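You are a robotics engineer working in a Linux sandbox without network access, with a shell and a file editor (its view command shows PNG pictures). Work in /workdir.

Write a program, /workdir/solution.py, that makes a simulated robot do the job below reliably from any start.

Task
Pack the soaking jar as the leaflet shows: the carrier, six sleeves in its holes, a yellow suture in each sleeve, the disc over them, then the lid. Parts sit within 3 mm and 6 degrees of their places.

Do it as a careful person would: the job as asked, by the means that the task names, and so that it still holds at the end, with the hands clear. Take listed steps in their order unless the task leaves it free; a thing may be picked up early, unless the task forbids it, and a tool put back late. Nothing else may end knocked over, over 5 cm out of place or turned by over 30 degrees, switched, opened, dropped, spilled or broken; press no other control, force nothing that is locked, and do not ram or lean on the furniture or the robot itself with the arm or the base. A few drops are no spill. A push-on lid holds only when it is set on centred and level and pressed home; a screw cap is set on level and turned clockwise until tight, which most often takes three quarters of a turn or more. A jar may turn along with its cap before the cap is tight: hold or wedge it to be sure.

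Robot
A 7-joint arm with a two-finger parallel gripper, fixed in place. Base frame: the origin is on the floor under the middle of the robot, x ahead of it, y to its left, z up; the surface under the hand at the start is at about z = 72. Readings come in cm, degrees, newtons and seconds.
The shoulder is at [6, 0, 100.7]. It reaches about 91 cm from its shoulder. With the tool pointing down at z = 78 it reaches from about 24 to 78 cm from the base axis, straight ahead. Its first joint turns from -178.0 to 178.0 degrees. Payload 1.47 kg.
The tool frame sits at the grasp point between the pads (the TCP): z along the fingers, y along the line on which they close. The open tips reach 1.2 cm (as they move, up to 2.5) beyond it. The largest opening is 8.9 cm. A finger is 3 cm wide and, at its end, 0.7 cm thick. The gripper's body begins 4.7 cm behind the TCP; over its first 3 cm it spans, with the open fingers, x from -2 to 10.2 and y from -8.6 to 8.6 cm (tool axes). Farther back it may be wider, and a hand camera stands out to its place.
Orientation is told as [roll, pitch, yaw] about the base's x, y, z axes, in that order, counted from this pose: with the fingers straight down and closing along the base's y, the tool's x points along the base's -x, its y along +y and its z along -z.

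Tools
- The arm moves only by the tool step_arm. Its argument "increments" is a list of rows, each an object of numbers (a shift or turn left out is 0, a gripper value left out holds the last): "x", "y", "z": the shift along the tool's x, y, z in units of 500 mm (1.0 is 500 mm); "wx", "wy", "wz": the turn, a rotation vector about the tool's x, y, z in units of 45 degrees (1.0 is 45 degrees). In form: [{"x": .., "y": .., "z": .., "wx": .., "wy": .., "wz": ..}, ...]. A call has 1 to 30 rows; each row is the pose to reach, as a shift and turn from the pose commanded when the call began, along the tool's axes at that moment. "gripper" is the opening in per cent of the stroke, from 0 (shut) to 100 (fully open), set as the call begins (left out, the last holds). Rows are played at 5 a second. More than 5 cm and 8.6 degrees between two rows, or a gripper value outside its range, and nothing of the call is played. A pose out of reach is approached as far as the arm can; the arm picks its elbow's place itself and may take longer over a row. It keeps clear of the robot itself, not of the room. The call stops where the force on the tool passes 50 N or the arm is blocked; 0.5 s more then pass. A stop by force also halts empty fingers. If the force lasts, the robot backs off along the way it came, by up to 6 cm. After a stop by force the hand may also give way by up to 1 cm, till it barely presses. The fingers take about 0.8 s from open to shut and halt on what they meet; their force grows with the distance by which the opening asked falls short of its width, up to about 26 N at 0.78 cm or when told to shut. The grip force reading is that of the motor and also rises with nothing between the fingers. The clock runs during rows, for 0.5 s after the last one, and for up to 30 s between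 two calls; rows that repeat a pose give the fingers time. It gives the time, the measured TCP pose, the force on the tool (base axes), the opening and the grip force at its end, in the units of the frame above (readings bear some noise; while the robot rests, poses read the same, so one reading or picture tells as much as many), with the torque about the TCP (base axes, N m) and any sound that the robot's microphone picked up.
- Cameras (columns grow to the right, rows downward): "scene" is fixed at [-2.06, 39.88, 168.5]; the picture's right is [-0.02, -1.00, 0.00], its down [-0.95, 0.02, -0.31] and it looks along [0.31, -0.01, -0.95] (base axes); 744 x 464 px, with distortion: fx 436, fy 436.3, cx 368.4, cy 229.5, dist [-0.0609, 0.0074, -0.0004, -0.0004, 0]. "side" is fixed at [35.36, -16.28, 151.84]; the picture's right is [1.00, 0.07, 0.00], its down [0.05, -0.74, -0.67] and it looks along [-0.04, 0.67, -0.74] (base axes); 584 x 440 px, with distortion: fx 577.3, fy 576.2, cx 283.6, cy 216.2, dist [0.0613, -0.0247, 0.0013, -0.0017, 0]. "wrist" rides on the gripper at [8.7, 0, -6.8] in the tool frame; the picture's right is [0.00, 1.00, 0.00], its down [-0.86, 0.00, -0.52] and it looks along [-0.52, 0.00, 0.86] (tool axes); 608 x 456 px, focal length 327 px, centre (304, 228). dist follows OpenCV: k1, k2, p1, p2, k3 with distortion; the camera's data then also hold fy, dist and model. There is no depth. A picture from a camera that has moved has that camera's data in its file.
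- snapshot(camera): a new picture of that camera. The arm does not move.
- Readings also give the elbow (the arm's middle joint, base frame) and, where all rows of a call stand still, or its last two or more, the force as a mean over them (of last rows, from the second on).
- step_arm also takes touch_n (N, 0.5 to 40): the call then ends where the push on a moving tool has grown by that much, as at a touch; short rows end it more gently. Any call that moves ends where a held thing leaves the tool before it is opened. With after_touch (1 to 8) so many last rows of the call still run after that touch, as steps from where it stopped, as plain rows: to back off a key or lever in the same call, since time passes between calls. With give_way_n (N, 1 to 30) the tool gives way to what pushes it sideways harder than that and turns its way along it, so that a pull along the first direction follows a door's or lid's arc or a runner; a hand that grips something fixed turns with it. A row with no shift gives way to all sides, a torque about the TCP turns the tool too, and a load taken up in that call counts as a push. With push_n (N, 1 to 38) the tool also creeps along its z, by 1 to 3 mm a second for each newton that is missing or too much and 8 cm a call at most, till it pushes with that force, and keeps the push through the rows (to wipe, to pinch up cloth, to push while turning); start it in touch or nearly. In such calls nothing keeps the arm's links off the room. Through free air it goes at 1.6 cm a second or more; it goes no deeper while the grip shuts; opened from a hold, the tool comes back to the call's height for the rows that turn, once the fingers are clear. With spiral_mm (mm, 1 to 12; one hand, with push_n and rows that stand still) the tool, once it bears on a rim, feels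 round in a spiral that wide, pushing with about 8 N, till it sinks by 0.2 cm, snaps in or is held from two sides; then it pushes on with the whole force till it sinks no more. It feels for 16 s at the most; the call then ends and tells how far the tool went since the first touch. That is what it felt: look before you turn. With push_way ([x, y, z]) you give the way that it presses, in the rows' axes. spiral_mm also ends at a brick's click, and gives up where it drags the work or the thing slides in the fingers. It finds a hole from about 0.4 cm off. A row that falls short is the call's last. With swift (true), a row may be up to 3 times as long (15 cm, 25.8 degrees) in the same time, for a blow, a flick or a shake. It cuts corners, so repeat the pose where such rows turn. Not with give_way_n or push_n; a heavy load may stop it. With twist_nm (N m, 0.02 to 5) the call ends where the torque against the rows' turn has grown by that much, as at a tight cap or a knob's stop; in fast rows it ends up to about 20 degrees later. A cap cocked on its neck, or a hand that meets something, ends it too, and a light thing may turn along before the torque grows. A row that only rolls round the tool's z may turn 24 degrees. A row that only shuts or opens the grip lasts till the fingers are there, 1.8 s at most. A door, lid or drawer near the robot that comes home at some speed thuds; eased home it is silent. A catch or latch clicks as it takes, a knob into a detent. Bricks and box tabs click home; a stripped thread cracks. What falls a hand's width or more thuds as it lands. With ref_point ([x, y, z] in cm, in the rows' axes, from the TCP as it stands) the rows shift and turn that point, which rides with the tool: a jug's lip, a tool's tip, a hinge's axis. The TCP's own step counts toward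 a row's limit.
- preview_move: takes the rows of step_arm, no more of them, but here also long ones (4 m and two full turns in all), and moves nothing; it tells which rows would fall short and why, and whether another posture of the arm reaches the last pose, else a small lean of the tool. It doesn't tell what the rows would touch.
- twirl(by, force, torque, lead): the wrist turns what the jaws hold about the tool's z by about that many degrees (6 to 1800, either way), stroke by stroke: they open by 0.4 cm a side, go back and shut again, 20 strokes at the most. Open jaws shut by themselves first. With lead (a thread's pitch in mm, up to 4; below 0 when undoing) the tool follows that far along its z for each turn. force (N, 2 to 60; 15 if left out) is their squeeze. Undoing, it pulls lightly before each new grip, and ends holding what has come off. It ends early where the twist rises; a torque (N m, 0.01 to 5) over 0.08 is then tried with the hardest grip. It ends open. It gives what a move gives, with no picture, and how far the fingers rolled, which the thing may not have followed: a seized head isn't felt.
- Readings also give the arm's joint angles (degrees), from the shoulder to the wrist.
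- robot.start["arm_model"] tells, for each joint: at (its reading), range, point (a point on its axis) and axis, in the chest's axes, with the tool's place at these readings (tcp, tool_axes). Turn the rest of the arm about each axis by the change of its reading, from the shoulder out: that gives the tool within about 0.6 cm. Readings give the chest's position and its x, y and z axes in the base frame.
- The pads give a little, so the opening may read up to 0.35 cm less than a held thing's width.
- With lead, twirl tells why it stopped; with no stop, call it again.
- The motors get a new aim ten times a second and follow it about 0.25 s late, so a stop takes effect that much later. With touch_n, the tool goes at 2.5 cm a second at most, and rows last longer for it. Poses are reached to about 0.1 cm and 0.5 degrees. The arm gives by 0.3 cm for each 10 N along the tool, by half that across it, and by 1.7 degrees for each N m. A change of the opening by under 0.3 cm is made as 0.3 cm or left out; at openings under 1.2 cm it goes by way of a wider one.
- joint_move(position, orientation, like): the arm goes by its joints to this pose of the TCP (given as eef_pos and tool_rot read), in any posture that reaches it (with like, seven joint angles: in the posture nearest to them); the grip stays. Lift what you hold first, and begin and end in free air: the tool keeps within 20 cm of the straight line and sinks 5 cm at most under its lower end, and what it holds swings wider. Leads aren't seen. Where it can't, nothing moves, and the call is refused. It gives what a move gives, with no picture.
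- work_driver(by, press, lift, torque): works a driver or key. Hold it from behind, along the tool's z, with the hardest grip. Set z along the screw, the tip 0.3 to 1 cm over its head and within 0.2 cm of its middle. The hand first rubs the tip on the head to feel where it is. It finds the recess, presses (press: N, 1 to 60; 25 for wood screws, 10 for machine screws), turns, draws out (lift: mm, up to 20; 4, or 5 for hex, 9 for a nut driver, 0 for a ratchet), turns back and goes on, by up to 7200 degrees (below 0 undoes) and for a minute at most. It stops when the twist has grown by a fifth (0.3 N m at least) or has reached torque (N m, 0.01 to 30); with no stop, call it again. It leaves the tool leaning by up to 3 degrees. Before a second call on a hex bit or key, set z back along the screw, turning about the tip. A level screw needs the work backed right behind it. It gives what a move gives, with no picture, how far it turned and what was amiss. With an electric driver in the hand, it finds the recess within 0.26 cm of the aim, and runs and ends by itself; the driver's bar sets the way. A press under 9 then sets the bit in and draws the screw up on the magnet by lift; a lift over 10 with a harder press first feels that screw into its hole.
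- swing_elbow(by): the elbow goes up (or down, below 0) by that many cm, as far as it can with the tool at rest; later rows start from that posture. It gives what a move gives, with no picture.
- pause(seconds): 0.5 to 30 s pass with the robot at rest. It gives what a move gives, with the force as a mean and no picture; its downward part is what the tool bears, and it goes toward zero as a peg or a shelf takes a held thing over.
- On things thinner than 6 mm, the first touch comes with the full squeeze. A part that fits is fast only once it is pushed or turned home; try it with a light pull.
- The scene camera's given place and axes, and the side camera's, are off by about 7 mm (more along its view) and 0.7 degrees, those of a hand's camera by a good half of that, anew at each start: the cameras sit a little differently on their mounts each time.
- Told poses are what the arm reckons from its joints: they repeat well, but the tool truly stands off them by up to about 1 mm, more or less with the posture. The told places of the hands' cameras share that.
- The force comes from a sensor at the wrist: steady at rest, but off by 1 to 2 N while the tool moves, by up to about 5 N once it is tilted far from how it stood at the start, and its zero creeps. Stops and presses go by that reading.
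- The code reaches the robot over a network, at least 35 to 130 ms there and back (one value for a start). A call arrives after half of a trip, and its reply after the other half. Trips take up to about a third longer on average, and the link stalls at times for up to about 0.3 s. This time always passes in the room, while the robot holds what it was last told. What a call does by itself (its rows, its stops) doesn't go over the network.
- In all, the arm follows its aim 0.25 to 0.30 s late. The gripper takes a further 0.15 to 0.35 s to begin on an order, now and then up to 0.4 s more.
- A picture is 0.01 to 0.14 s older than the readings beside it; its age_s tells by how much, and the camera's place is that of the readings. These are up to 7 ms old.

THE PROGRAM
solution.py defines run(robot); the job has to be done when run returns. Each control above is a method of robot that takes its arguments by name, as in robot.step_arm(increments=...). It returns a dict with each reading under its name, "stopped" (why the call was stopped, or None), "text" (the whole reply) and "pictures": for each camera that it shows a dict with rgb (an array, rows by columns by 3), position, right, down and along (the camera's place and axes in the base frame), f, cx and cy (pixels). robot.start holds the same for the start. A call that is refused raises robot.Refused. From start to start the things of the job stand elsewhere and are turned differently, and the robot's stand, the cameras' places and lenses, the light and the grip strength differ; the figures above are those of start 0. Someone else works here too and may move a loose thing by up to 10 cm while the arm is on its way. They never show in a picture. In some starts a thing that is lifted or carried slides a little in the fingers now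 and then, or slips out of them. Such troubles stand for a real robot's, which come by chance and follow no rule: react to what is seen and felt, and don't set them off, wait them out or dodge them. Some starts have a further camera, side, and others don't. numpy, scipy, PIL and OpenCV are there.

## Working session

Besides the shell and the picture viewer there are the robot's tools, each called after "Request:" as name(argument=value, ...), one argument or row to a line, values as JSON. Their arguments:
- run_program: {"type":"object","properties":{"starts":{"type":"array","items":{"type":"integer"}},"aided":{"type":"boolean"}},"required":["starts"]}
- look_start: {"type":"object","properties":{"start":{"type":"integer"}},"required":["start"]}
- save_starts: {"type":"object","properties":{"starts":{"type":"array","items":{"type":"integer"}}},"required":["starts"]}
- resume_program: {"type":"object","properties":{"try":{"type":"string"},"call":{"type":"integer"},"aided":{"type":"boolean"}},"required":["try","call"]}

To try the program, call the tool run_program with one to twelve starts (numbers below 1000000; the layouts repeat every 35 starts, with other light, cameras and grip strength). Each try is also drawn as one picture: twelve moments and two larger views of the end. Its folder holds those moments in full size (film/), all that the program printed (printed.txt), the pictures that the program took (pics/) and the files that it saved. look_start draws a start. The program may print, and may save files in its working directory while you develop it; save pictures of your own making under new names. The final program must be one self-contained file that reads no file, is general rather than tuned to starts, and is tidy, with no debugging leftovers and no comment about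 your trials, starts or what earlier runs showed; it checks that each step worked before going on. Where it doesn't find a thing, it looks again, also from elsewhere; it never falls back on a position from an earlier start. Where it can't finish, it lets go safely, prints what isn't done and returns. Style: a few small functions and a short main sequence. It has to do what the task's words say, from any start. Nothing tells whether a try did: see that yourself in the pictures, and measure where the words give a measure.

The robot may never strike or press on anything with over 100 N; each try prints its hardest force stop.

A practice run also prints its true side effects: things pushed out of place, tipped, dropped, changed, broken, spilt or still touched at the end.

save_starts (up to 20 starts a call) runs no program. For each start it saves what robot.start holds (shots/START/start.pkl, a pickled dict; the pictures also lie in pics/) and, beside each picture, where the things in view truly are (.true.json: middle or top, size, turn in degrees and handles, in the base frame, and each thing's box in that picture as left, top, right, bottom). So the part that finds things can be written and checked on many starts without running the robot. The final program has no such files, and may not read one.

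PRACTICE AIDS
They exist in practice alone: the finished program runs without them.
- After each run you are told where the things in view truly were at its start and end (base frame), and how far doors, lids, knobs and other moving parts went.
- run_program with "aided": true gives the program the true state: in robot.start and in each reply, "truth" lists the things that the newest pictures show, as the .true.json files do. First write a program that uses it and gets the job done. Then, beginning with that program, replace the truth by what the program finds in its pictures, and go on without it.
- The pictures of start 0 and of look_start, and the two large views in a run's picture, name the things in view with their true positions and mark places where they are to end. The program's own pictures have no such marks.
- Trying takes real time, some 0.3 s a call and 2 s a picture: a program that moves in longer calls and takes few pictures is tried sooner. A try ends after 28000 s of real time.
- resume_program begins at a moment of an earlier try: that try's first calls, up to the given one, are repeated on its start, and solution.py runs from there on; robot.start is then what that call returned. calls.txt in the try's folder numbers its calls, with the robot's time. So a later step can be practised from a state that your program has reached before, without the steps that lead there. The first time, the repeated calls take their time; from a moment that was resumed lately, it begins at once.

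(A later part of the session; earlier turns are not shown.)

Request:
run_program(
  starts=[80,81,82,83,84,85,86,87,88,89,90,91],
  aided=false,
)

```text
start 80: the program ran to its end; ended at 850 s after 434 calls; force stops 0; side effects: none; picture: runs/035_start80/film.png
truly, at the start (base frame, cm): suture carrier middle [30.3, 56.6, 77.5], turned -100.0 degrees; needle sleeve middle [0.8, 67.0, 75.5], turned -39.0 degrees; needle sleeve middle [3.1, 65.1, 75.5], turned -39.0 degrees; needle sleeve middle [5.4, 63.1, 75.5], turned -39.0 degrees; needle sleeve middle [7.7, 61.2, 75.5], turned -39.0 degrees; needle sleeve middle [10.0, 59.3, 75.5], turned -39.0 degrees; needle sleeve middle [12.4, 57.4, 75.5], turned -39.0 degrees; suture hank middle [31.2, 39.8, 75.7], turned -50.0 degrees; suture hank middle [33.1, 37.5, 75.7], turned -50.0 degrees; suture hank middle [35.0, 35.2, 75.7], turned -50.0 degrees; suture hank middle [36.9, 32.9, 75.7], turned -50.0 degrees; suture hank middle [38.9, 30.6, 75.7], turned -50.0 degrees; suture hank middle [40.8, 28.3, 75.7], turned -50.0 degrees; hold-down disc middle [8.9, 80.0, 72.8], turned 170.0 degrees; glass soaking jar middle [20.2, 66.6, 76.0], turned -50.0 degrees; domed lid middle [48.0, 45.3, 75.5], turned -118.0 degrees
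truly, at the end (base frame, cm): suture carrier middle [20.2, 66.7, 78.1], turned -104.0 degrees; needle sleeve middle [19.5, 63.9, 76.0], turned -82.0 degrees; needle sleeve middle [17.4, 65.9, 76.0], turned 53.0 degrees; needle sleeve middle [22.3, 64.7, 76.0], turned -82.0 degrees; needle sleeve middle [23.0, 67.5, 76.0], turned -71.0 degrees; needle sleeve middle [18.1, 68.7, 76.0], turned -37.0 degrees; needle sleeve middle [20.9, 69.5, 76.0], turned 16.0 degrees; suture hank middle [18.1, 68.8, 76.5], turned -81.0 degrees; suture hank middle [22.3, 64.8, 76.4], turned 139.0 degrees; suture hank middle [23.0, 67.5, 76.4], turned 40.0 degrees; suture hank middle [17.4, 66.0, 76.4], turned -35.0 degrees; suture hank middle [19.4, 63.9, 76.4], turned -29.0 degrees; hold-down disc middle [20.1, 66.7, 80.8], turned 129.0 degrees; glass soaking jar middle [20.2, 66.6, 76.0], turned -50.0 degrees; domed lid middle [20.1, 66.7, 82.7], turned -112.0 degrees; sleeve block middle [6.6, 62.1, 73.4], turned -40.0 degrees
The suture slipped out of the fingers.
The suture slipped out of the fingers.
The disc slipped out of the fingers.

start 81: the program ran to its end; ended at 651 s after 342 calls; force stops 0; side effects: none; picture: runs/035_start81/film.png
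truly, at the start (base frame, cm): suture carrier middle [34.3, 42.3, 77.5], turned 148.0 degrees; needle sleeve middle [13.6, 58.8, 75.5], turned -45.0 degrees; needle sleeve middle [15.7, 56.7, 75.5], turned -45.0 degrees; needle sleeve middle [17.8, 54.6, 75.5], turned -45.0 degrees; needle sleeve middle [19.9, 52.4, 75.5], turned -45.0 degrees; needle sleeve middle [22.0, 50.3, 75.5], turned -45.0 degrees; needle sleeve middle [24.1, 48.2, 75.5], turned -45.0 degrees; suture hank middle [41.6, 31.3, 75.7], turned -39.0 degrees; suture hank middle [43.9, 29.4, 75.7], turned -39.0 degrees; suture hank middle [46.3, 27.5, 75.7], turned -39.0 degrees; suture hank middle [48.6, 25.6, 75.7], turned -39.0 degrees; suture hank middle [50.9, 23.7, 75.7], turned -39.0 degrees; suture hank middle [53.3, 21.9, 75.7], turned -39.0 degrees; hold-down disc middle [24.2, 66.0, 72.8], turned 154.0 degrees; glass soaking jar middle [40.3, 57.9, 76.0], turned 90.0 degrees; domed lid middle [55.5, 40.8, 75.5], turned -102.0 degrees
truly, at the end (base frame, cm): suture carrier middle [40.2, 57.9, 78.1], turned 86.0 degrees; needle sleeve middle [37.6, 56.6, 76.0], turned -117.0 degrees; needle sleeve middle [42.8, 59.1, 76.0], turned -43.0 degrees; needle sleeve middle [40.0, 55.0, 76.0], turned -73.0 degrees; needle sleeve middle [40.4, 60.7, 76.0], turned -23.0 degrees; needle sleeve middle [42.6, 56.3, 76.0], turned -159.0 degrees; needle sleeve middle [37.9, 59.5, 76.0], turned 65.0 degrees; suture hank middle [42.9, 59.1, 76.4], turned -115.0 degrees; suture hank middle [40.0, 54.9, 76.4], turned -39.0 degrees; suture hank middle [42.6, 56.3, 76.4], turned -29.0 degrees; hold-down disc middle [40.3, 57.9, 80.8], turned 129.0 degrees; glass soaking jar middle [40.3, 57.9, 76.0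], turned 90.0 degrees; domed lid middle [40.2, 57.9, 82.7], turned -97.0 degrees; sleeve block middle [18.9, 53.5, 73.4], turned -45.0 degrees; leaflet middle [62.0, 74.1, 85.3], turned -60.0 degrees; hank block middle [47.4, 26.6, 73.4], turned -39.0 degrees

start 82: the program ran to its end; ended at 704 s after 344 calls; force stops 0; side effects: none; picture: runs/035_start82/film.png
truly, at the start (base frame, cm): suture carrier middle [20.8, 40.1, 77.5], turned -40.0 degrees; needle sleeve middle [3.4, 56.5, 75.5], turned -39.0 degrees; needle sleeve middle [5.7, 54.6, 75.5], turned -39.0 degrees; needle sleeve middle [8.0, 52.7, 75.5], turned -39.0 degrees; needle sleeve middle [10.4, 50.9, 75.5], turned -39.0 degrees; needle sleeve middle [12.7, 49.0, 75.5], turned -39.0 degrees; needle sleeve middle [15.0, 47.1, 75.5], turned -39.0 degrees; suture hank middle [27.1, 31.1, 75.7], turned -27.0 degrees; suture hank middle [29.8, 29.7, 75.7], turned -27.0 degrees; suture hank middle [32.5, 28.4, 75.7], turned -27.0 degrees; suture hank middle [35.1, 27.0, 75.7], turned -27.0 degrees; suture hank middle [37.8, 25.7, 75.7], turned -27.0 degrees; suture hank middle [40.5, 24.3, 75.7], turned -27.0 degrees; hold-down disc middle [24.8, 55.4, 72.8], turned 68.0 degrees; glass soaking jar middle [41.7, 48.6, 76.0], turned -163.0 degrees; domed lid middle [54.0, 30.3, 75.5], turned -100.0 degrees
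truly, at the end (base frame, cm): suture carrier middle [41.8, 48.6, 78.1], turned -117.0 degrees; needle sleeve middle [38.9, 48.5, 76.0], turned -1.0 degrees; needle sleeve middle [44.7, 48.8, 76.0], turned -54.0 degrees; needle sleeve middle [43.3, 46.2, 76.0], turned 163.0 degrees; needle sleeve middle [40.5, 46.1, 76.0], turned 134.0 degrees; needle sleeve middle [40.2, 51.1, 76.0], turned 46.0 degrees; needle sleeve middle [43.1, 51.2, 76.0], turned -5.0 degrees; suture hank middle [44.7, 48.8, 76.4], turned 151.0 degrees; suture hank middle [43.3, 46.1, 76.5], turned 111.0 degrees; suture hank middle [38.9, 48.5, 76.4], turned -140.0 degrees; suture hank middle [40.2, 51.1, 76.4], turned -89.0 degrees; suture hank middle [40.4, 46.1, 76.4], turned 70.0 degrees; suture hank middle [43.2, 51.2, 76.5], turned 114.0 degrees; hold-down disc middle [41.8, 48.7, 80.8], turned 25.0 degrees; glass soaking jar middle [41.7, 48.6, 76.0], turned -163.0 degrees; domed lid middle [41.7, 48.7, 82.7], turned -114.0 degrees

start 83: the program ran to its end; ended at 806 s after 415 calls; force stops 0; side effects: none; picture: runs/035_start83/film.png
truly, at the start (base frame, cm): suture carrier middle [20.4, 52.5, 77.5], turned -176.0 degrees; needle sleeve middle [0.9, 70.8, 75.5], turned -48.0 degrees; needle sleeve middle [2.9, 68.6, 75.5], turned -48.0 degrees; needle sleeve middle [4.9, 66.4, 75.5], turned -48.0 degrees; needle sleeve middle [6.9, 64.2, 75.5], turned -48.0 degrees; needle sleeve middle [9.0, 62.0, 75.5], turned -48.0 degrees; needle sleeve middle [11.0, 59.8, 75.5], turned -48.0 degrees; suture hank middle [29.7, 45.9, 75.7], turned -35.0 degrees; suture hank middle [32.2, 44.2, 75.7], turned -35.0 degrees; suture hank middle [34.7, 42.5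, 75.7], turned -35.0 degrees; suture hank middle [37.1, 40.7, 75.7], turned -35.0 degrees; suture hank middle [39.6, 39.0, 75.7], turned -35.0 degrees; suture hank middle [42.0, 37.3, 75.7], turned -35.0 degrees; hold-down disc middle [17.2, 73.1, 72.8], turned 54.0 degrees; glass soaking jar middle [28.4, 65.7, 76.0], turned 133.0 degrees; domed lid middle [51.1, 48.4, 75.5], turned 179.0 degrees
truly, at the end (base frame, cm): suture carrier middle [28.4, 65.7, 78.1], turned 145.0 degrees; needle sleeve middle [26.0, 67.4, 76.0], turned -11.0 degrees; needle sleeve middle [28.2, 62.8, 76.0], turned -57.0 degrees; needle sleeve middle [30.8, 64.1, 76.0], turned -134.0 degrees; needle sleeve middle [28.6, 68.6, 76.0], turned -160.0 degrees; needle sleeve middle [25.8, 64.5, 76.0], turned -115.0 degrees; needle sleeve middle [31.0, 67.0, 76.0], turned -62.0 degrees; suture hank middle [26.1, 67.4, 76.4], turned -33.0 degrees; suture hank middle [28.6, 68.6, 76.4], turned -103.0 degrees; suture hank middle [31.0, 67.0, 76.4], turned -122.0 degrees; suture hank middle [28.2, 62.9, 76.5], turned 78.0 degrees; suture hank middle [25.8, 64.5, 76.4], turned -88.0 degrees; suture hank middle [30.8, 64.2, 76.4], turned -38.0 degrees; hold-down disc middle [28.4, 65.8, 80.8], turned 44.0 degrees; glass soaking jar middle [28.4, 65.7, 76.0], turned 133.0 degrees; domed lid middle [28.4, 65.8, 82.7], turned -156.0 degrees
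The suture slipped out of the fingers.

start 84: the program ran to its end; ended at 713 s after 380 calls; force stops 0; side effects: none; picture: runs/035_start84/film.png
truly, at the start (base frame, cm): suture carrier middle [28.5, 54.0, 77.5], turned -32.0 degrees; needle sleeve middle [9.4, 75.5, 75.5], turned -61.0 degrees; needle sleeve middle [10.9, 72.8, 75.5], turned -61.0 degrees; needle sleeve middle [12.3, 70.2, 75.5], turned -61.0 degrees; needle sleeve middle [13.8, 67.6, 75.5], turned -61.0 degrees; needle sleeve middle [15.3, 65.0, 75.5], turned -61.0 degrees; needle sleeve middle [16.7, 62.3, 75.5], turned -61.0 degrees; suture hank middle [35.5, 45.3, 75.7], turned -49.0 degrees; suture hank middle [37.5, 43.0, 75.7], turned -49.0 degrees; suture hank middle [39.5, 40.8, 75.7], turned -49.0 degrees; suture hank middle [41.5, 38.5, 75.7], turned -49.0 degrees; suture hank middle [43.4, 36.3, 75.7], turned -49.0 degrees; suture hank middle [45.4, 34.0, 75.7], turned -49.0 degrees; hold-down disc middle [22.5, 77.1, 72.8], turned -91.0 degrees; glass soaking jar middle [39.3, 62.0, 76.0], turned 137.0 degrees; domed lid middle [51.1, 47.2, 75.5], turned 25.0 degrees
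truly, at the end (base frame, cm): suture carrier middle [39.1, 62.1, 78.1], turned -70.0 degrees; needle sleeve middle [37.3, 59.8, 76.0], turned -137.0 degrees; needle sleeve middle [38.1, 64.8, 76.0], turned -2.0 degrees; needle sleeve middle [40.1, 59.3, 76.0], turned -79.0 degrees; needle sleeve middle [36.2, 62.6, 76.0], turned 65.0 degrees; needle sleeve middle [42.0, 61.6, 76.0], turned -109.0 degrees; needle sleeve middle [41.0, 64.3, 76.0], turned -54.0 degrees; suture hank middle [37.3, 59.8, 76.4], turned -98.0 degrees; suture hank middle [36.2, 62.6, 76.4], turned 81.0 degrees; suture hank middle [38.2, 64.8, 76.4], turned 28.0 degrees; suture hank middle [41.0, 64.3, 76.4], turned -10.0 degrees; suture hank middle [42.0, 61.6, 76.4], turned -129.0 degrees; suture hank middle [40.1, 59.4, 76.4], turned 47.0 degrees; hold-down disc middle [39.1, 62.1, 80.8], turned -92.0 degrees; glass soaking jar middle [39.2, 62.0, 76.0], turned 137.0 degrees; domed lid middle [39.2, 62.1, 82.7], turned 37.0 degrees
The carrier slipped out of the fingers.

start 85: the program ran to its end; ended at 661 s after 329 calls; force stops 0; side effects: none; picture: runs/035_start85/film.png
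truly, at the start (base frame, cm): suture carrier middle [21.2, 45.2, 77.5], turned -45.0 degrees; needle sleeve middle [13.3, 74.7, 75.5], turned -78.0 degrees; needle sleeve middle [13.9, 71.7, 75.5], turned -78.0 degrees; needle sleeve middle [14.5, 68.8, 75.5], turned -78.0 degrees; needle sleeve middle [15.2, 65.9, 75.5], turned -78.0 degrees; needle sleeve middle [15.8, 62.9, 75.5], turned -78.0 degrees; needle sleeve middle [16.4, 60.0, 75.5], turned -78.0 degrees; suture hank middle [33.0, 35.4, 75.7], turned -48.0 degrees; suture hank middle [35.0, 33.2, 75.7], turned -48.0 degrees; suture hank middle [37.0, 31.0, 75.7], turned -48.0 degrees; suture hank middle [39.0, 28.8, 75.7], turned -48.0 degrees; suture hank middle [41.1, 26.5, 75.7], turned -48.0 degrees; suture hank middle [43.1, 24.3, 75.7], turned -48.0 degrees; hold-down disc middle [32.5, 79.3, 72.8], turned 175.0 degrees; glass soaking jar middle [34.8, 60.3, 76.0], turned -13.0 degrees; domed lid middle [52.8, 38.7, 75.5], turned 88.0 degrees
truly, at the end (base frame, cm): suture carrier middle [34.9, 60.3, 78.1], turned -142.0 degrees; needle sleeve middle [35.2, 57.4, 76.0], turned 144.0 degrees; needle sleeve middle [37.5, 59.1, 76.0], turned -112.0 degrees; needle sleeve middle [32.6, 58.5, 76.0], turned -166.0 degrees; needle sleeve middle [32.2, 61.3, 76.0], turned 60.0 degrees; needle sleeve middle [34.5, 63.2, 76.0], turned -28.0 degrees; needle sleeve middle [37.2, 62.0, 76.0], turned -165.0 degrees; suture hank middle [34.5, 63.1, 76.4], turned -120.0 degrees; suture hank middle [37.5, 59.1, 76.4], turned 159.0 degrees; suture hank middle [37.2, 62.0, 76.4], turned 65.0 degrees; suture hank middle [35.2, 57.4, 76.5], turned 102.0 degrees; suture hank middle [32.6, 58.4, 76.4], turned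 -155.0 degrees; suture hank middle [32.2, 61.3, 76.4], turned 162.0 degrees; hold-down disc middle [34.9, 60.2, 80.8], turned -157.0 degrees; glass soaking jar middle [34.9, 60.3, 76.0], turned -13.0 degrees; domed lid middle [35.0, 60.3, 82.7], turned 82.0 degrees

start 86: the program ran to its end; ended at 644 s after 335 calls; force stops 0; side effects: none; picture: runs/035_start86/film.png
truly, at the start (base frame, cm): suture carrier middle [32.8, 42.7, 77.5], turned -32.0 degrees; needle sleeve middle [15.5, 59.8, 75.5], turned -52.0 degrees; needle sleeve middle [17.4, 57.5, 75.5], turned -52.0 degrees; needle sleeve middle [19.2, 55.1, 75.5], turned -52.0 degrees; needle sleeve middle [21.1, 52.8, 75.5], turned -52.0 degrees; needle sleeve middle [23.0, 50.4, 75.5], turned -52.0 degrees; needle sleeve middle [24.8, 48.1, 75.5], turned -52.0 degrees; suture hank middle [48.0, 31.2, 75.7], turned -24.0 degrees; suture hank middle [50.8, 30.0, 75.7], turned -24.0 degrees; suture hank middle [53.5, 28.8, 75.7], turned -24.0 degrees; suture hank middle [56.2, 27.6, 75.7], turned -24.0 degrees; suture hank middle [59.0, 26.4, 75.7], turned -24.0 degrees; suture hank middle [61.7, 25.2, 75.7], turned -24.0 degrees; hold-down disc middle [33.2, 71.7, 72.8], turned 93.0 degrees; glass soaking jar middle [43.3, 55.5, 76.0], turned 171.0 degrees; domed lid middle [59.3, 42.7, 75.5], turned 41.0 degrees
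truly, at the end (base frame, cm): suture carrier middle [43.3, 55.5, 78.1], turned -104.0 degrees; needle sleeve middle [40.5, 54.7, 76.0], turned 53.0 degrees; needle sleeve middle [42.6, 52.7, 76.0], turned -81.0 degrees; needle sleeve middle [45.4, 53.5, 76.0], turned -82.0 degrees; needle sleeve middle [41.3, 57.5, 76.0], turned 53.0 degrees; needle sleeve middle [46.1, 56.3, 76.0], turned -25.0 degrees; needle sleeve middle [44.1, 58.3, 76.0], turned 7.0 degrees; suture hank middle [42.7, 52.7, 76.4], turned -25.0 degrees; suture hank middle [45.4, 53.5, 76.4], turned -43.0 degrees; suture hank middle [44.0, 58.3, 76.4], turned -33.0 degrees; suture hank middle [46.1, 56.2, 76.4], turned -52.0 degrees; suture hank middle [41.2, 57.5, 76.5], turned 15.0 degrees; suture hank middle [40.5, 54.7, 76.4], turned 117.0 degrees; hold-down disc middle [43.4, 55.5, 80.8], turned 82.0 degrees; glass soaking jar middle [43.3, 55.5, 76.0], turned 171.0 degrees; domed lid middle [43.3, 55.6, 82.7], turned 59.0 degrees
The suture slipped out of the fingers.

start 87: the program ran to its end; ended at 740 s after 407 calls; force stops 0; side effects: none; picture: runs/035_start87/film.png
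truly, at the start (base frame, cm): suture carrier middle [35.8, 48.8, 77.5], turned -39.0 degrees; needle sleeve middle [14.7, 63.7, 75.5], turned -43.0 degrees; needle sleeve middle [16.9, 61.7, 75.5], turned -43.0 degrees; needle sleeve middle [19.1, 59.6, 75.5], turned -43.0 degrees; needle sleeve middle [21.3, 57.6, 75.5], turned -43.0 degrees; needle sleeve middle [23.5, 55.6, 75.5], turned -43.0 degrees; needle sleeve middle [25.7, 53.5, 75.5], turned -43.0 degrees; suture hank middle [46.1, 37.0, 75.7], turned -41.0 degrees; suture hank middle [48.4, 35.0, 75.7], turned -41.0 degrees; suture hank middle [50.7, 33.1, 75.7], turned -41.0 degrees; suture hank middle [52.9, 31.1, 75.7], turned -41.0 degrees; suture hank middle [55.2, 29.1, 75.7], turned -41.0 degrees; suture hank middle [57.4, 27.2, 75.7], turned -41.0 degrees; hold-down disc middle [24.2, 72.2, 72.8], turned -99.0 degrees; glass soaking jar middle [45.9, 66.0, 76.0], turned -57.0 degrees; domed lid middle [58.2, 45.8, 75.5], turned -167.0 degrees
truly, at the end (base frame, cm): suture carrier middle [46.0, 65.9, 78.1], turned -74.0 degrees; needle sleeve middle [43.9, 63.8, 76.0], turned -109.0 degrees; needle sleeve middle [47.9, 68.0, 76.0], turned -54.0 degrees; needle sleeve middle [43.2, 66.6, 76.0], turned -141.0 degrees; needle sleeve middle [48.8, 65.2, 76.0], turned -51.0 degrees; needle sleeve middle [46.8, 63.1, 76.0], turned -51.0 degrees; needle sleeve middle [45.1, 68.7, 76.0], turned 42.0 degrees; suture hank middle [46.8, 63.1, 76.4], turned 31.0 degrees; suture hank middle [44.0, 63.8, 76.5], turned -78.0 degrees; suture hank middle [43.2, 66.6, 76.4], turned 38.0 degrees; suture hank middle [45.2, 68.8, 76.4], turned 61.0 degrees; suture hank middle [48.0, 68.0, 76.4], turned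 -47.0 degrees; suture hank middle [48.8, 65.2, 76.4], turned -1.0 degrees; hold-down disc middle [46.0, 66.0, 80.8], turned -112.0 degrees; glass soaking jar middle [45.9, 66.0, 76.0], turned -57.0 degrees; domed lid middle [45.9, 66.1, 82.7], turned -166.0 degrees
The carrier slipped out of the fingers.
The lid slipped out of the fingers.

start 88: the program ran to its end; ended at 705 s after 363 calls; force stops 0; side effects: none; picture: runs/035_start88/film.png
truly, at the start (base frame, cm): suture carrier middle [19.8, 63.2, 77.5], turned -155.0 degrees; needle sleeve middle [14.6, 51.3, 75.5], turned -54.0 degrees; needle sleeve middle [16.4, 48.9, 75.5], turned -54.0 degrees; needle sleeve middle [18.1, 46.4, 75.5], turned -54.0 degrees; needle sleeve middle [19.9, 44.0, 75.5], turned -54.0 degrees; needle sleeve middle [21.6, 41.5, 75.5], turned -54.0 degrees; needle sleeve middle [23.3, 39.1, 75.5], turned -54.0 degrees; suture hank middle [32.3, 33.7, 75.7], turned -36.0 degrees; suture hank middle [34.8, 32.0, 75.7], turned -36.0 degrees; suture hank middle [37.2, 30.2, 75.7], turned -36.0 degrees; suture hank middle [39.6, 28.5, 75.7], turned -36.0 degrees; suture hank middle [42.1, 26.8, 75.7], turned -36.0 degrees; suture hank middle [44.5, 25.0, 75.7], turned -36.0 degrees; hold-down disc middle [31.3, 70.4, 72.8], turned 152.0 degrees; glass soaking jar middle [35.6, 49.3, 76.0], turned 119.0 degrees; domed lid middle [53.4, 32.8, 75.5], turned -164.0 degrees
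truly, at the end (base frame, cm): suture carrier middle [35.8, 49.4, 78.1], turned -149.0 degrees; needle sleeve middle [33.3, 48.0, 76.0], turned 9.0 degrees; needle sleeve middle [35.8, 52.3, 76.0], turned -172.0 degrees; needle sleeve middle [38.3, 50.9, 76.0], turned -166.0 degrees; needle sleeve middle [33.2, 50.8, 76.0], turned -82.0 degrees; needle sleeve middle [38.3, 48.0, 76.0], turned 102.0 degrees; needle sleeve middle [35.8, 46.5, 76.0], turned -82.0 degrees; suture hank middle [35.8, 46.5, 76.4], turned 92.0 degrees; suture hank middle [33.3, 48.0, 76.5], turned -152.0 degrees; suture hank middle [33.2, 50.9, 76.4], turned -38.0 degrees; suture hank middle [38.4, 48.0, 76.5], turned 164.0 degrees; suture hank middle [35.7, 52.3, 76.5], turned 146.0 degrees; suture hank middle [38.3, 50.9, 76.4], turned -121.0 degrees; hold-down disc middle [35.8, 49.5, 80.8], turned 165.0 degrees; glass soaking jar middle [35.6, 49.3, 76.0], turned 119.0 degrees; domed lid middle [35.5, 49.3, 82.7], turned -175.0 degrees

start 89: the program ran to its end; ended at 695 s after 361 calls; force stops 0; side effects: none; picture: runs/035_start89/film.png
truly, at the start (base frame, cm): suture carrier middle [29.0, 38.6, 77.5], turned -154.0 degrees; needle sleeve middle [5.8, 57.8, 75.5], turned -29.0 degrees; needle sleeve middle [8.4, 56.3, 75.5], turned -29.0 degrees; needle sleeve middle [11.1, 54.9, 75.5], turned -29.0 degrees; needle sleeve middle [13.7, 53.4, 75.5], turned -29.0 degrees; needle sleeve middle [16.3, 52.0, 75.5], turned -29.0 degrees; needle sleeve middle [18.9, 50.5, 75.5], turned -29.0 degrees; suture hank middle [39.1, 26.2, 75.7], turned -22.0 degrees; suture hank middle [41.9, 25.1, 75.7], turned -22.0 degrees; suture hank middle [44.6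, 24.0, 75.7], turned -22.0 degrees; suture hank middle [47.4, 22.9, 75.7], turned -22.0 degrees; suture hank middle [50.2, 21.8, 75.7], turned -22.0 degrees; suture hank middle [53.0, 20.7, 75.7], turned -22.0 degrees; hold-down disc middle [22.2, 61.4, 72.8], turned -95.0 degrees; glass soaking jar middle [38.5, 54.5, 76.0], turned -98.0 degrees; domed lid middle [49.9, 39.2, 75.5], turned 34.0 degrees
truly, at the end (base frame, cm): suture carrier middle [38.6, 54.6, 78.1], turned 99.0 degrees; needle sleeve middle [41.3, 53.6, 76.0], turned -153.0 degrees; needle sleeve middle [36.4, 52.8, 76.0], turned 31.0 degrees; needle sleeve middle [35.9, 55.7, 76.0], turned 76.0 degrees; needle sleeve middle [39.1, 51.8, 76.0], turned 119.0 degrees; needle sleeve middle [38.1, 57.5, 76.0], turned 26.0 degrees; needle sleeve middle [40.9, 56.5, 76.0], turned -15.0 degrees; suture hank middle [39.0, 51.8, 76.4], turned -40.0 degrees; hold-down disc middle [38.6, 54.6, 80.8], turned -139.0 degrees; glass soaking jar middle [38.5, 54.5, 76.0], turned -98.0 degrees; domed lid middle [38.5, 54.7, 82.7], turned 21.0 degrees; sleeve block middle [12.4, 54.2, 73.4], turned -29.0 degrees; leaflet middle [60.0, 67.3, 85.3], turned -36.0 degrees; hank block middle [45.9, 23.5, 73.4], turned -22.0 degrees
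truly, parts that move: white mailer left inner wall turns from 90 (shut) to 0 (open) degrees: 0 at the start, 0 to 0 on the way, 0 at the end; white mailer left wall top turns from 90 (shut) to 0 (open) degrees: 0 at the start, 0 to 0 on the way, 0 at the end

start 90: the program ran to its end; ended at 698 s after 371 calls; force stops 0; side effects: none; picture: runs/035_start90/film.png
truly, at the start (base frame, cm): suture carrier middle [37.7, 47.9, 77.5], turned 110.0 degrees; needle sleeve middle [15.0, 68.0, 75.5], turned -44.0 degrees; needle sleeve middle [17.1, 65.9, 75.5], turned -44.0 degrees; needle sleeve middle [19.3, 63.8, 75.5], turned -44.0 degrees; needle sleeve middle [21.4, 61.7, 75.5], turned -44.0 degrees; needle sleeve middle [23.6, 59.6, 75.5], turned -44.0 degrees; needle sleeve middle [25.7, 57.5, 75.5], turned -44.0 degrees; suture hank middle [52.2, 39.7, 75.7], turned -60.0 degrees; suture hank middle [53.7, 37.1, 75.7], turned -60.0 degrees; suture hank middle [55.2, 34.5, 75.7], turned -60.0 degrees; suture hank middle [56.7, 31.9, 75.7], turned -60.0 degrees; suture hank middle [58.2, 29.3, 75.7], turned -60.0 degrees; suture hank middle [59.7, 26.7, 75.7], turned -60.0 degrees; hold-down disc middle [32.7, 66.6, 72.8], turned 143.0 degrees; glass soaking jar middle [49.4, 62.1, 76.0], turned -78.0 degrees; domed lid middle [67.4, 46.4, 75.5], turned -155.0 degrees
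truly, at the end (base frame, cm): suture carrier middle [49.4, 62.1, 78.1], turned 134.0 degrees; needle sleeve middle [51.4, 60.0, 76.0], turned -36.0 degrees; needle sleeve middle [46.6, 61.5, 76.0], turned -117.0 degrees; needle sleeve middle [48.6, 59.4, 76.0], turned -69.0 degrees; needle sleeve middle [47.4, 64.2, 76.0], turned -27.0 degrees; needle sleeve middle [50.2, 64.9, 76.0], turned -8.0 degrees; needle sleeve middle [52.2, 62.8, 76.0], turned -114.0 degrees; suture hank middle [52.2, 62.8, 76.4], turned -80.0 degrees; suture hank middle [50.3, 64.9, 76.4], turned -56.0 degrees; suture hank middle [47.4, 64.2, 76.4], turned -50.0 degrees; suture hank middle [46.7, 61.4, 76.4], turned -142.0 degrees; suture hank middle [48.6, 59.3, 76.4], turned -24.0 degrees; suture hank middle [51.5, 60.0, 76.4], turned -30.0 degrees; hold-down disc middle [49.5, 62.1, 80.8], turned 130.0 degrees; glass soaking jar middle [49.4, 62.1, 76.0], turned -78.0 degrees; domed lid middle [49.5, 62.2, 82.7], turned -140.0 degrees

start 91: the program ran to its end; ended at 1089 s after 556 calls; force stops 0; side effects: none; picture: runs/035_start91/film.png
truly, at the start (base frame, cm): suture carrier middle [28.2, 38.4, 77.5], turned 33.0 degrees; needle sleeve middle [5.6, 50.3, 75.5], turned -38.0 degrees; needle sleeve middle [8.0, 48.4, 75.5], turned -38.0 degrees; needle sleeve middle [10.4, 46.6, 75.5], turned -38.0 degrees; needle sleeve middle [12.7, 44.8, 75.5], turned -38.0 degrees; needle sleeve middle [15.1, 42.9, 75.5], turned -38.0 degrees; needle sleeve middle [17.5, 41.1, 75.5], turned -38.0 degrees; suture hank middle [31.9, 24.9, 75.7], turned -43.0 degrees; suture hank middle [34.0, 22.8, 75.7], turned -43.0 degrees; suture hank middle [36.2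, 20.8, 75.7], turned -43.0 degrees; suture hank middle [38.4, 18.7, 75.7], turned -43.0 degrees; suture hank middle [40.6, 16.7, 75.7], turned -43.0 degrees; suture hank middle [42.8, 14.6, 75.7], turned -43.0 degrees; hold-down disc middle [25.2, 62.3, 72.8], turned 62.0 degrees; glass soaking jar middle [35.0, 50.2, 76.0], turned 49.0 degrees; domed lid middle [53.4, 32.3, 75.5], turned 57.0 degrees
truly, at the end (base frame, cm): suture carrier middle [34.9, 50.1, 78.1], turned -61.0 degrees; needle sleeve middle [33.4, 47.7, 76.0], turned -128.0 degrees; needle sleeve middle [36.3, 47.6, 76.0], turned -110.0 degrees; needle sleeve middle [33.4, 52.7, 76.0], turned 80.0 degrees; needle sleeve middle [36.4, 52.7, 76.0], turned -38.0 degrees; needle sleeve middle [37.8, 50.1, 76.0], turned 142.0 degrees; needle sleeve middle [32.0, 50.2, 76.0], turned -83.0 degrees; suture hank middle [36.4, 52.6, 76.4], turned -174.0 degrees; suture hank middle [33.4, 52.7, 76.4], turned -90.0 degrees; suture hank middle [33.4, 47.7, 76.4], turned -61.0 degrees; suture hank middle [37.8, 50.1, 76.4], turned 154.0 degrees; suture hank middle [32.0, 50.1, 76.4], turned -37.0 degrees; suture hank middle [36.3, 47.6, 76.4], turned 108.0 degrees; hold-down disc middle [34.8, 50.2, 80.8], turned 52.0 degrees; glass soaking jar middle [34.9, 50.1, 76.0], turned 49.0 degrees; domed lid middle [35.0, 50.2, 82.7], turned 47.0 degrees
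The suture slipped out of the fingers.
The suture slipped out of the fingers.
```

```bash
cd /workdir && cat > dev/pre.py <<'EOF'
import sys,glob,cv2,numpy as np
rows=[]
for s in sys.argv[1:]:
    f=sorted(glob.glob('runs/%s/pics/*_wrist.png'%s),key=lambda p:int(p.split('/')[-1].split('_')[0]))[-16:]
    ims=[]
    for p in f:
        im=cv2.resize(cv2.imread(p),None,fx=.4,fy=.4,interpolation=cv2.INTER_AREA)
        cv2.putText(im,s[-2:]+':'+p.split('/')[-1][:3],(3,14),0,.5,(0,0,255),1); ims.append(im)
    rows+= [np.hstack(ims[:8]),np.hstack(ims[8:])]
cv2.imwrite('dev/pre.png',np.vstack(rows))
EOF
python3 dev/pre.py 035_start80 035_start81 035_start89; ls runs/035_start80 runs/035_start80/film
```

```text
runs/035_start80:
calls.txt
film
film.png
pics
printed.txt
solution.py

runs/035_start80/film:
00_0s.png
01_39s.png
02_79s.png
03_116s.png
04_148s.png
05_214s.png
06_269s.png
07_376s.png
08_468s.png
09_644s.png
10_754s.png
11_850s.png
```

View /workdir/dev/pre.png

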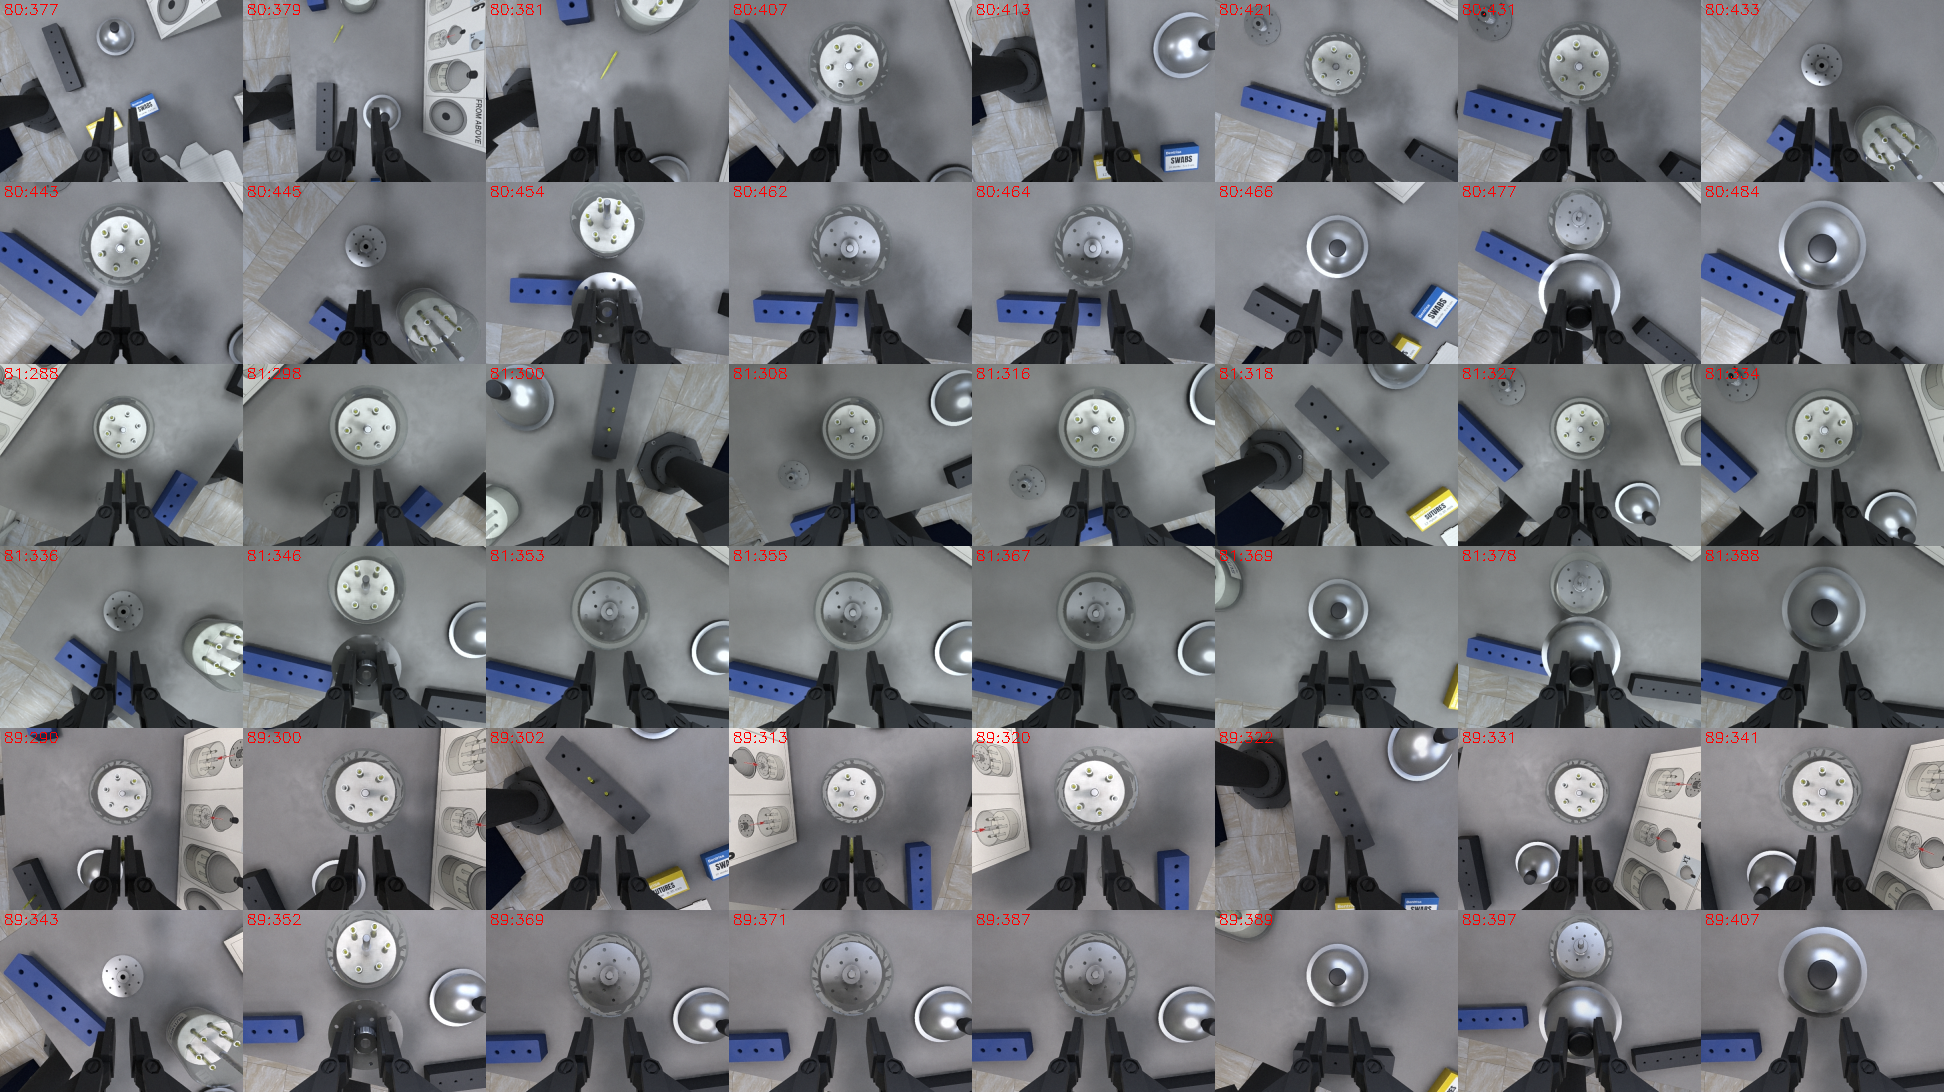

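```bash
cd /workdir && python3 - <<'EOF'
import cv2,numpy as np
rows=[]
for s,a,b in ((80,443,454),(81,334,346),(89,341,352)):
    A=cv2.imread(f'runs/035_start{s}/pics/{a}_wrist.png')[60:260,204:404]
    B=cv2.imread(f'runs/035_start{s}/pics/{b}_wrist.png')[10:210,204:404]
    rows.append(cv2.resize(np.vstack([A,B]),None,fx=2.6,fy=2.6,interpolation=cv2.INTER_CUBIC))
cv2.imwrite('dev/pre2.png',np.hstack(rows))
EOF
```

```text
(no output)
```

View /workdir/dev/pre2.png

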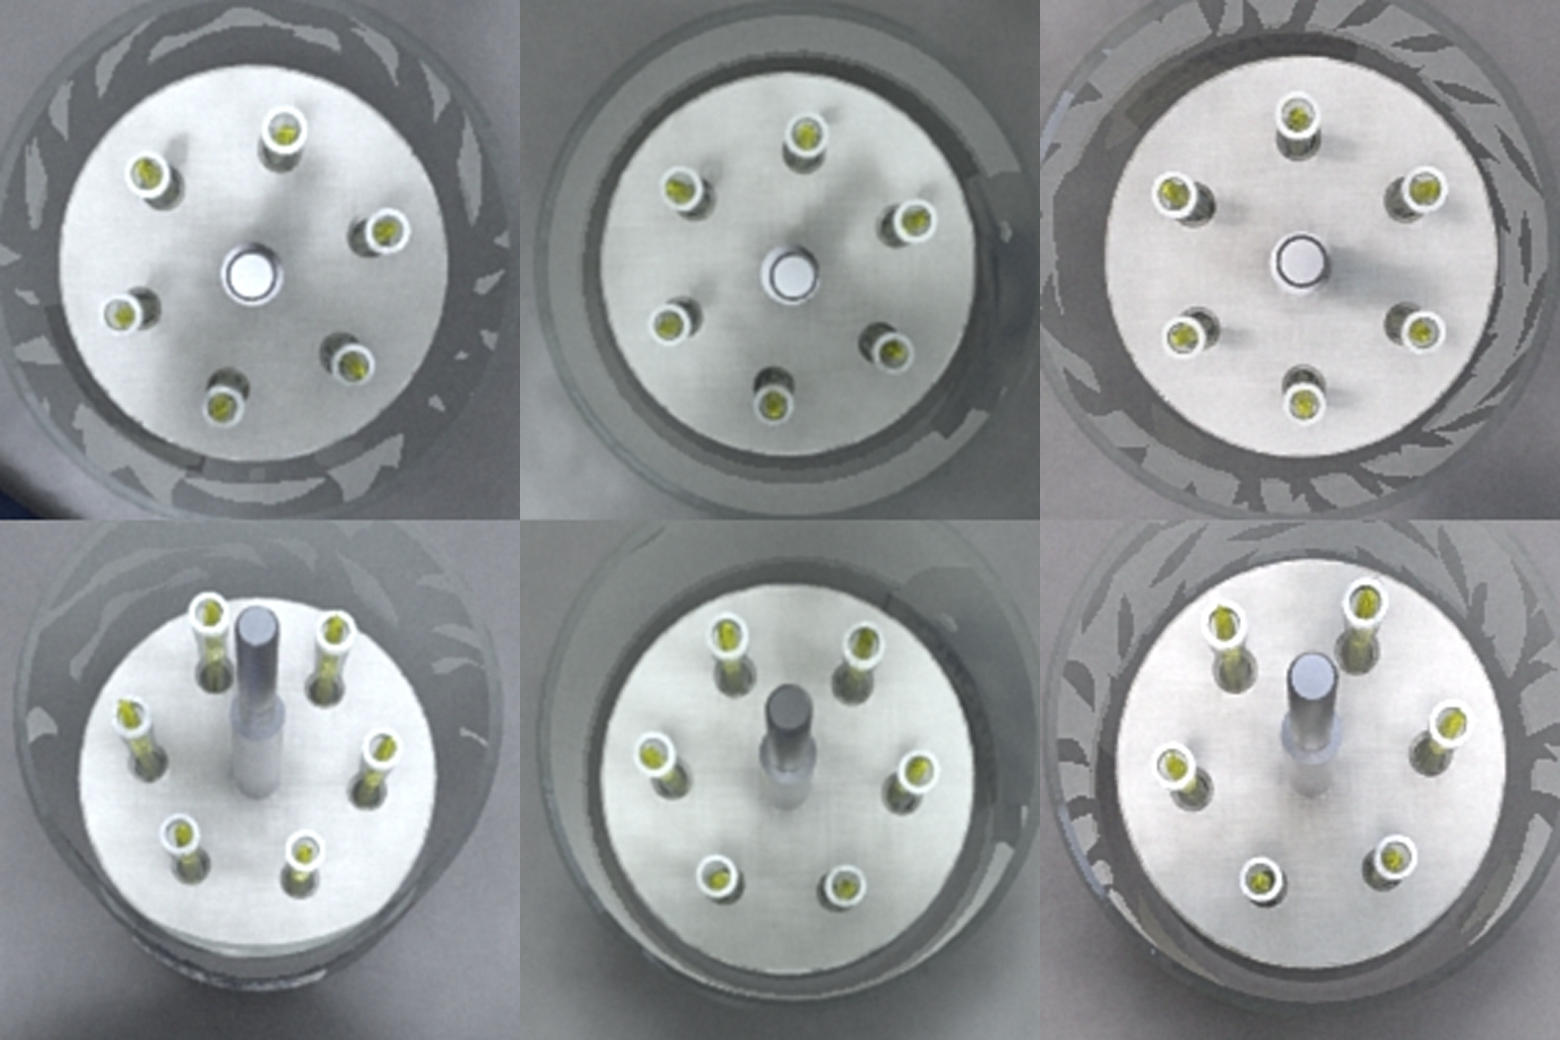

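View /workdir/runs/035_start91/film.png

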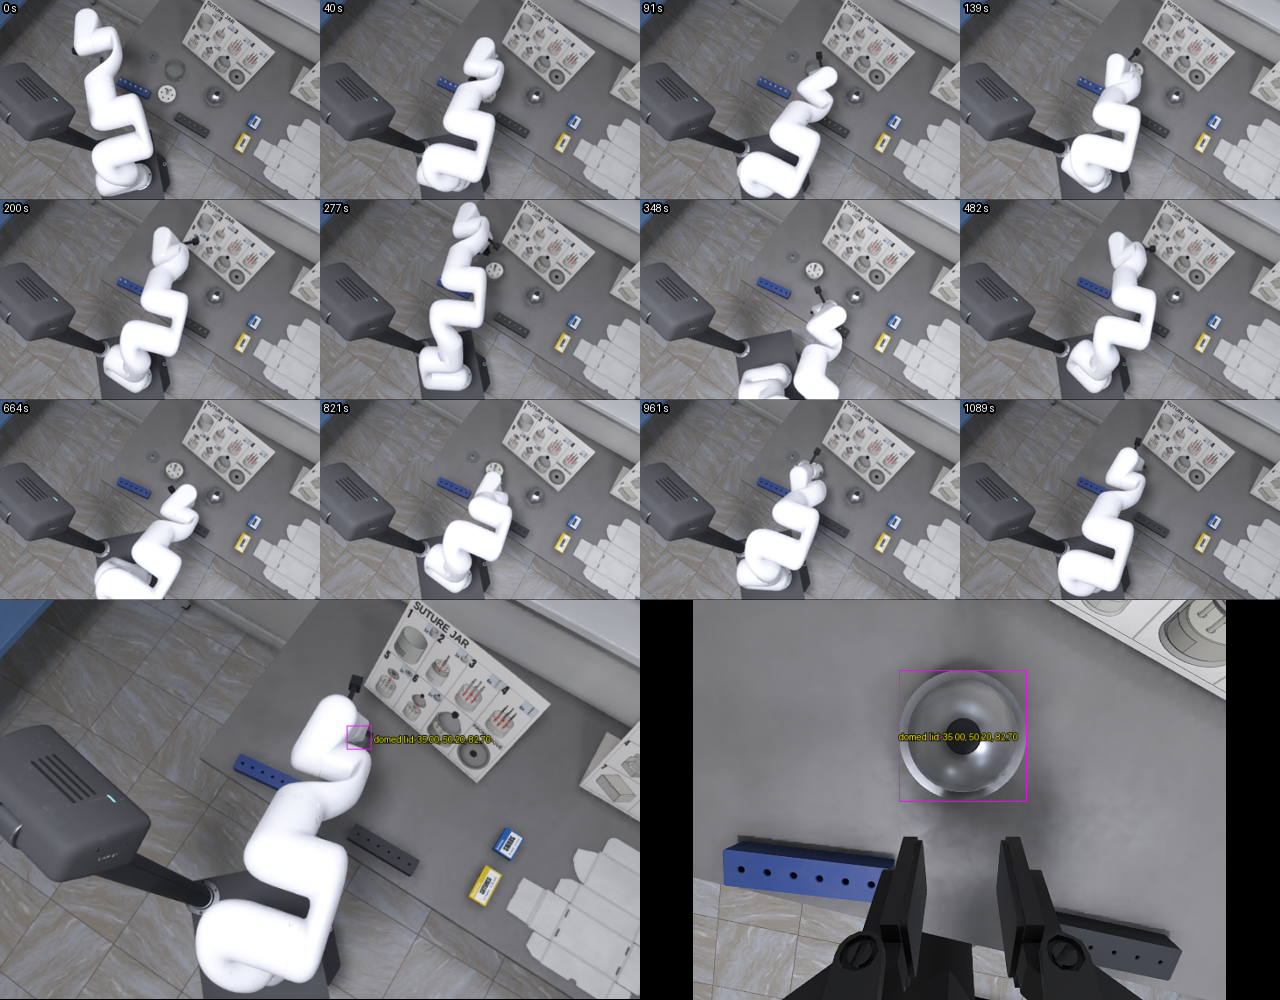

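```bash
cd /workdir && tail -50 runs/035_start88/calls.txt | cut -c1-200; ls runs/035_start88/pics | grep wrist.png | tail -12
```

```text
314 631.0 s step_arm
315 632.1 s step_arm
316 633.3 s step_arm
317 634.5 s step_arm
318 638.6 s step_arm
319 639.8 s step_arm
320 641.3 s step_arm
321 642.7 s step_arm
322 643.0 s snapshot
323 644.9 s step_arm
324 644.9 s snapshot
325 648.3 s step_arm
326 648.4 s snapshot
327 649.9 s step_arm
328 651.3 s step_arm
329 654.3 s step_arm
330 656.1 s step_arm
331 657.3 s step_arm
332 658.5 s step_arm
333 659.9 s step_arm
334 662.2 s step_arm
335 664.6 s step_arm
336 664.7 s snapshot
337 667.4 s step_arm
338 670.0 s step_arm
339 671.6 s step_arm
340 672.8 s step_arm
341 674.0 s step_arm
342 675.6 s step_arm
343 676.8 s step_arm
344 678.0 s step_arm
345 679.7 s step_arm
346 680.9 s step_arm
347 682.2 s step_arm
348 683.7 s step_arm
349 684.9 s step_arm
350 686.1 s step_arm
351 687.6 s step_arm
352 688.8 s step_arm
353 690.2 s step_arm
354 691.8 s step_arm
355 691.9 s snapshot
356 694.2 s step_arm
357 696.7 s step_arm
358 699.0 s step_arm
359 700.4 s step_arm
360 701.9 s step_arm
361 703.3 s step_arm
362 703.3 s snapshot
363 705.4 s step_arm
314_wrist.png
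316_wrist.png
328_wrist.png
336_wrist.png
338_wrist.png
349_wrist.png
365_wrist.png
367_wrist.png
369_wrist.png
380_wrist.png
400_wrist.png
407_wrist.png
```

```bash
cd /workdir && grep -h " centre " runs/034*/out.txt | cut -c1-120; cat dev/chk.py; ls dev
```

```text
 780.6 #79 c385 centre [33.78 57.2  72.6 ] [-0.1   0.22  0.  ]
 797.9 #80 c398 centre [33.78 57.27 72.6 ] [-0.02 -0.02  0.  ]
 667.3 #63 c330 centre [32.19 68.54 72.6 ] [ 0.35 -0.02  0.  ]
 683.9 #64 c342 centre [32.2  68.54 72.6 ] [ 0.12 -0.07  0.  ]
 704.6 #65 c357 centre [32.2  68.55 72.6 ] [ 0.1  -0.03  0.  ]
 668.5 #57 c318 centre [42.77 54.62 72.6 ] [ 0.1  -0.26  0.  ]
 682.9 #58 c329 centre [42.77 54.61 72.6 ] [ 0.17 -0.02  0.  ]
 698.8 #59 c340 centre [42.76 54.6  72.6 ] [ 0.08 -0.09  0.  ]
 599.2 #56 c293 centre [45.17 59.36 72.6 ] [ 0.02 -0.02  0.  ]
 613.7 #56 c298 centre [45.28 52.75 72.6 ] [0.17 0.13 0.  ]
 629.9 #57 c309 centre [45.28 52.75 72.6 ] [ 0.09 -0.05  0.  ]
 667.5 #56 c313 centre [30.34 57.77 72.6 ] [ 0.11 -0.08  0.  ]
 687.7 #57 c328 centre [30.35 57.78 72.6 ] [0.07 0.03 0.  ]
 636.7 #60 c325 centre [35.63 60.61 72.6 ] [ 0.03 -0.04  0.  ]
 625.1 #56 c306 centre [32.5  57.69 72.6 ] [-0.17 -0.14  0.  ]
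 642.4 #57 c319 centre [32.5  57.69 72.6 ] [ 0.03 -0.01  0.  ]
 661.3 #56 c314 centre [32.45 53.46 72.6 ] [0.05 0.13 0.  ]
 679.2 #57 c327 centre [32.44 53.48 72.6 ] [-0.01 -0.06  0.  ]
 627.2 #61 c318 centre [43.62 60.95 72.6 ] [-0.28  0.02  0.  ]
 643.9 #62 c331 centre [43.62 60.96 72.6 ] [-0.02  0.07  0.  ]
 608.9 #56 c309 centre [30.13 64.15 72.6 ] [-0.24 -0.07  0.  ]
 626.3 #57 c322 centre [30.13 64.15 72.6 ] [-0.15  0.12  0.  ]
 643.2 #58 c335 centre [30.13 64.15 72.6 ] [-0.08  0.07  0.  ]
 572.1 #56 c293 centre [21.19 73.32 72.6 ] [-0.01  0.05  0.  ]
import sys,pickle,glob,numpy as np
np.set_printoptions(precision=2,suppress=True,linewidth=200)
for d in sorted(glob.glob('runs/'+sys.argv[1])):
    L=pickle.load(open(d+'/log.pkl','rb'))
    def last(n):
        for l in L[::-1]:
            t=[t for t in l['truth'] or [] if t['name']==n]
            if t: return t[0]
    j,c,di,li=[last(n) for n in ('glass soaking jar','suture carrier','hold-down disc','domed lid')]
    P=lambda t:np.array(t['centre']); D=lambda a,b:np.linalg.norm((P(a)-P(b))[:2])
    def pins(n):
        seen={}
        for l in L:
            for t in l['truth'] or []:
                if t['name']==n and D(t,c)<3.5 and t['centre'][2]<78.5:
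                    a=np.degrees(np.arctan2(*(P(t)-P(c))[1::-1])); seen[round((a-c['yaw'])/60)%6]=(t['centre'][2],t.get('tilt'))
        return len(seen),min(v[0] for v in seen.values()),max(v[0] for v in seen.values()),max(v[1] or 0 for v in seen.values())
    cen=[n for l in L for n in l['notes'] if n[0]=='centre']
    print(d[5:],'c-j %.2f d-j %.2f d-c %.2f l-j %.2f'%(D(c,j),D(di,j),D(di,c),D(li,j)),[(t['centre'][2],t.get('tilt')) for t in (c,di,li)],pins('needle sleeve'),pins('suture hank'),'meas',[round(float(np.linalg.norm(n[2][:2])),2) for n in cen])
aided.py
aided2.py
base0.py
build.sh
cal0.py
cal1.py
chk.py
core.py
core_v1.py
core_v2.py
core_v3.py
core_v4.py
core_v5.py
core_v6.py
core_v7.py
ev.py
final.sh
final_v1.py
final_v2.py
harness.py
heldall.py
lid73.png
lidv.py
m.png
m2.png
meas.py
meas2.py
mont.py
mounts.pkl
obs.pkl
plan0.py
pre.png
pre.py
pre2.png
scene_a.png
seelog.py
sheet.py
side_a.png
su.npy
summ.py
t1.py
t10.py
t2.py
t20.py
t21.py
t22.py
t23.py
t24.py
t25.py
t26.py
t27.py
t28.py
t29.py
t3.py
t30.py
t31.py
t32.py
t33.py
t34.py
t35.py
t36.py
t37.py
t38.py
t39.py
t4.py
t40.py
t5.py
t6.py
t7.py
t8.py
t9.py
tomo.py
tops.py
vis0.py
vis1.py
wrist_a.png
x0.npy
x2.npy
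x_drop.py
x_elbow.py
x_lying.py
x_press.py
x_rake.py
x_sleeve.py
x_sleeve2.py
x_tilt.py
yaw.pkl
```

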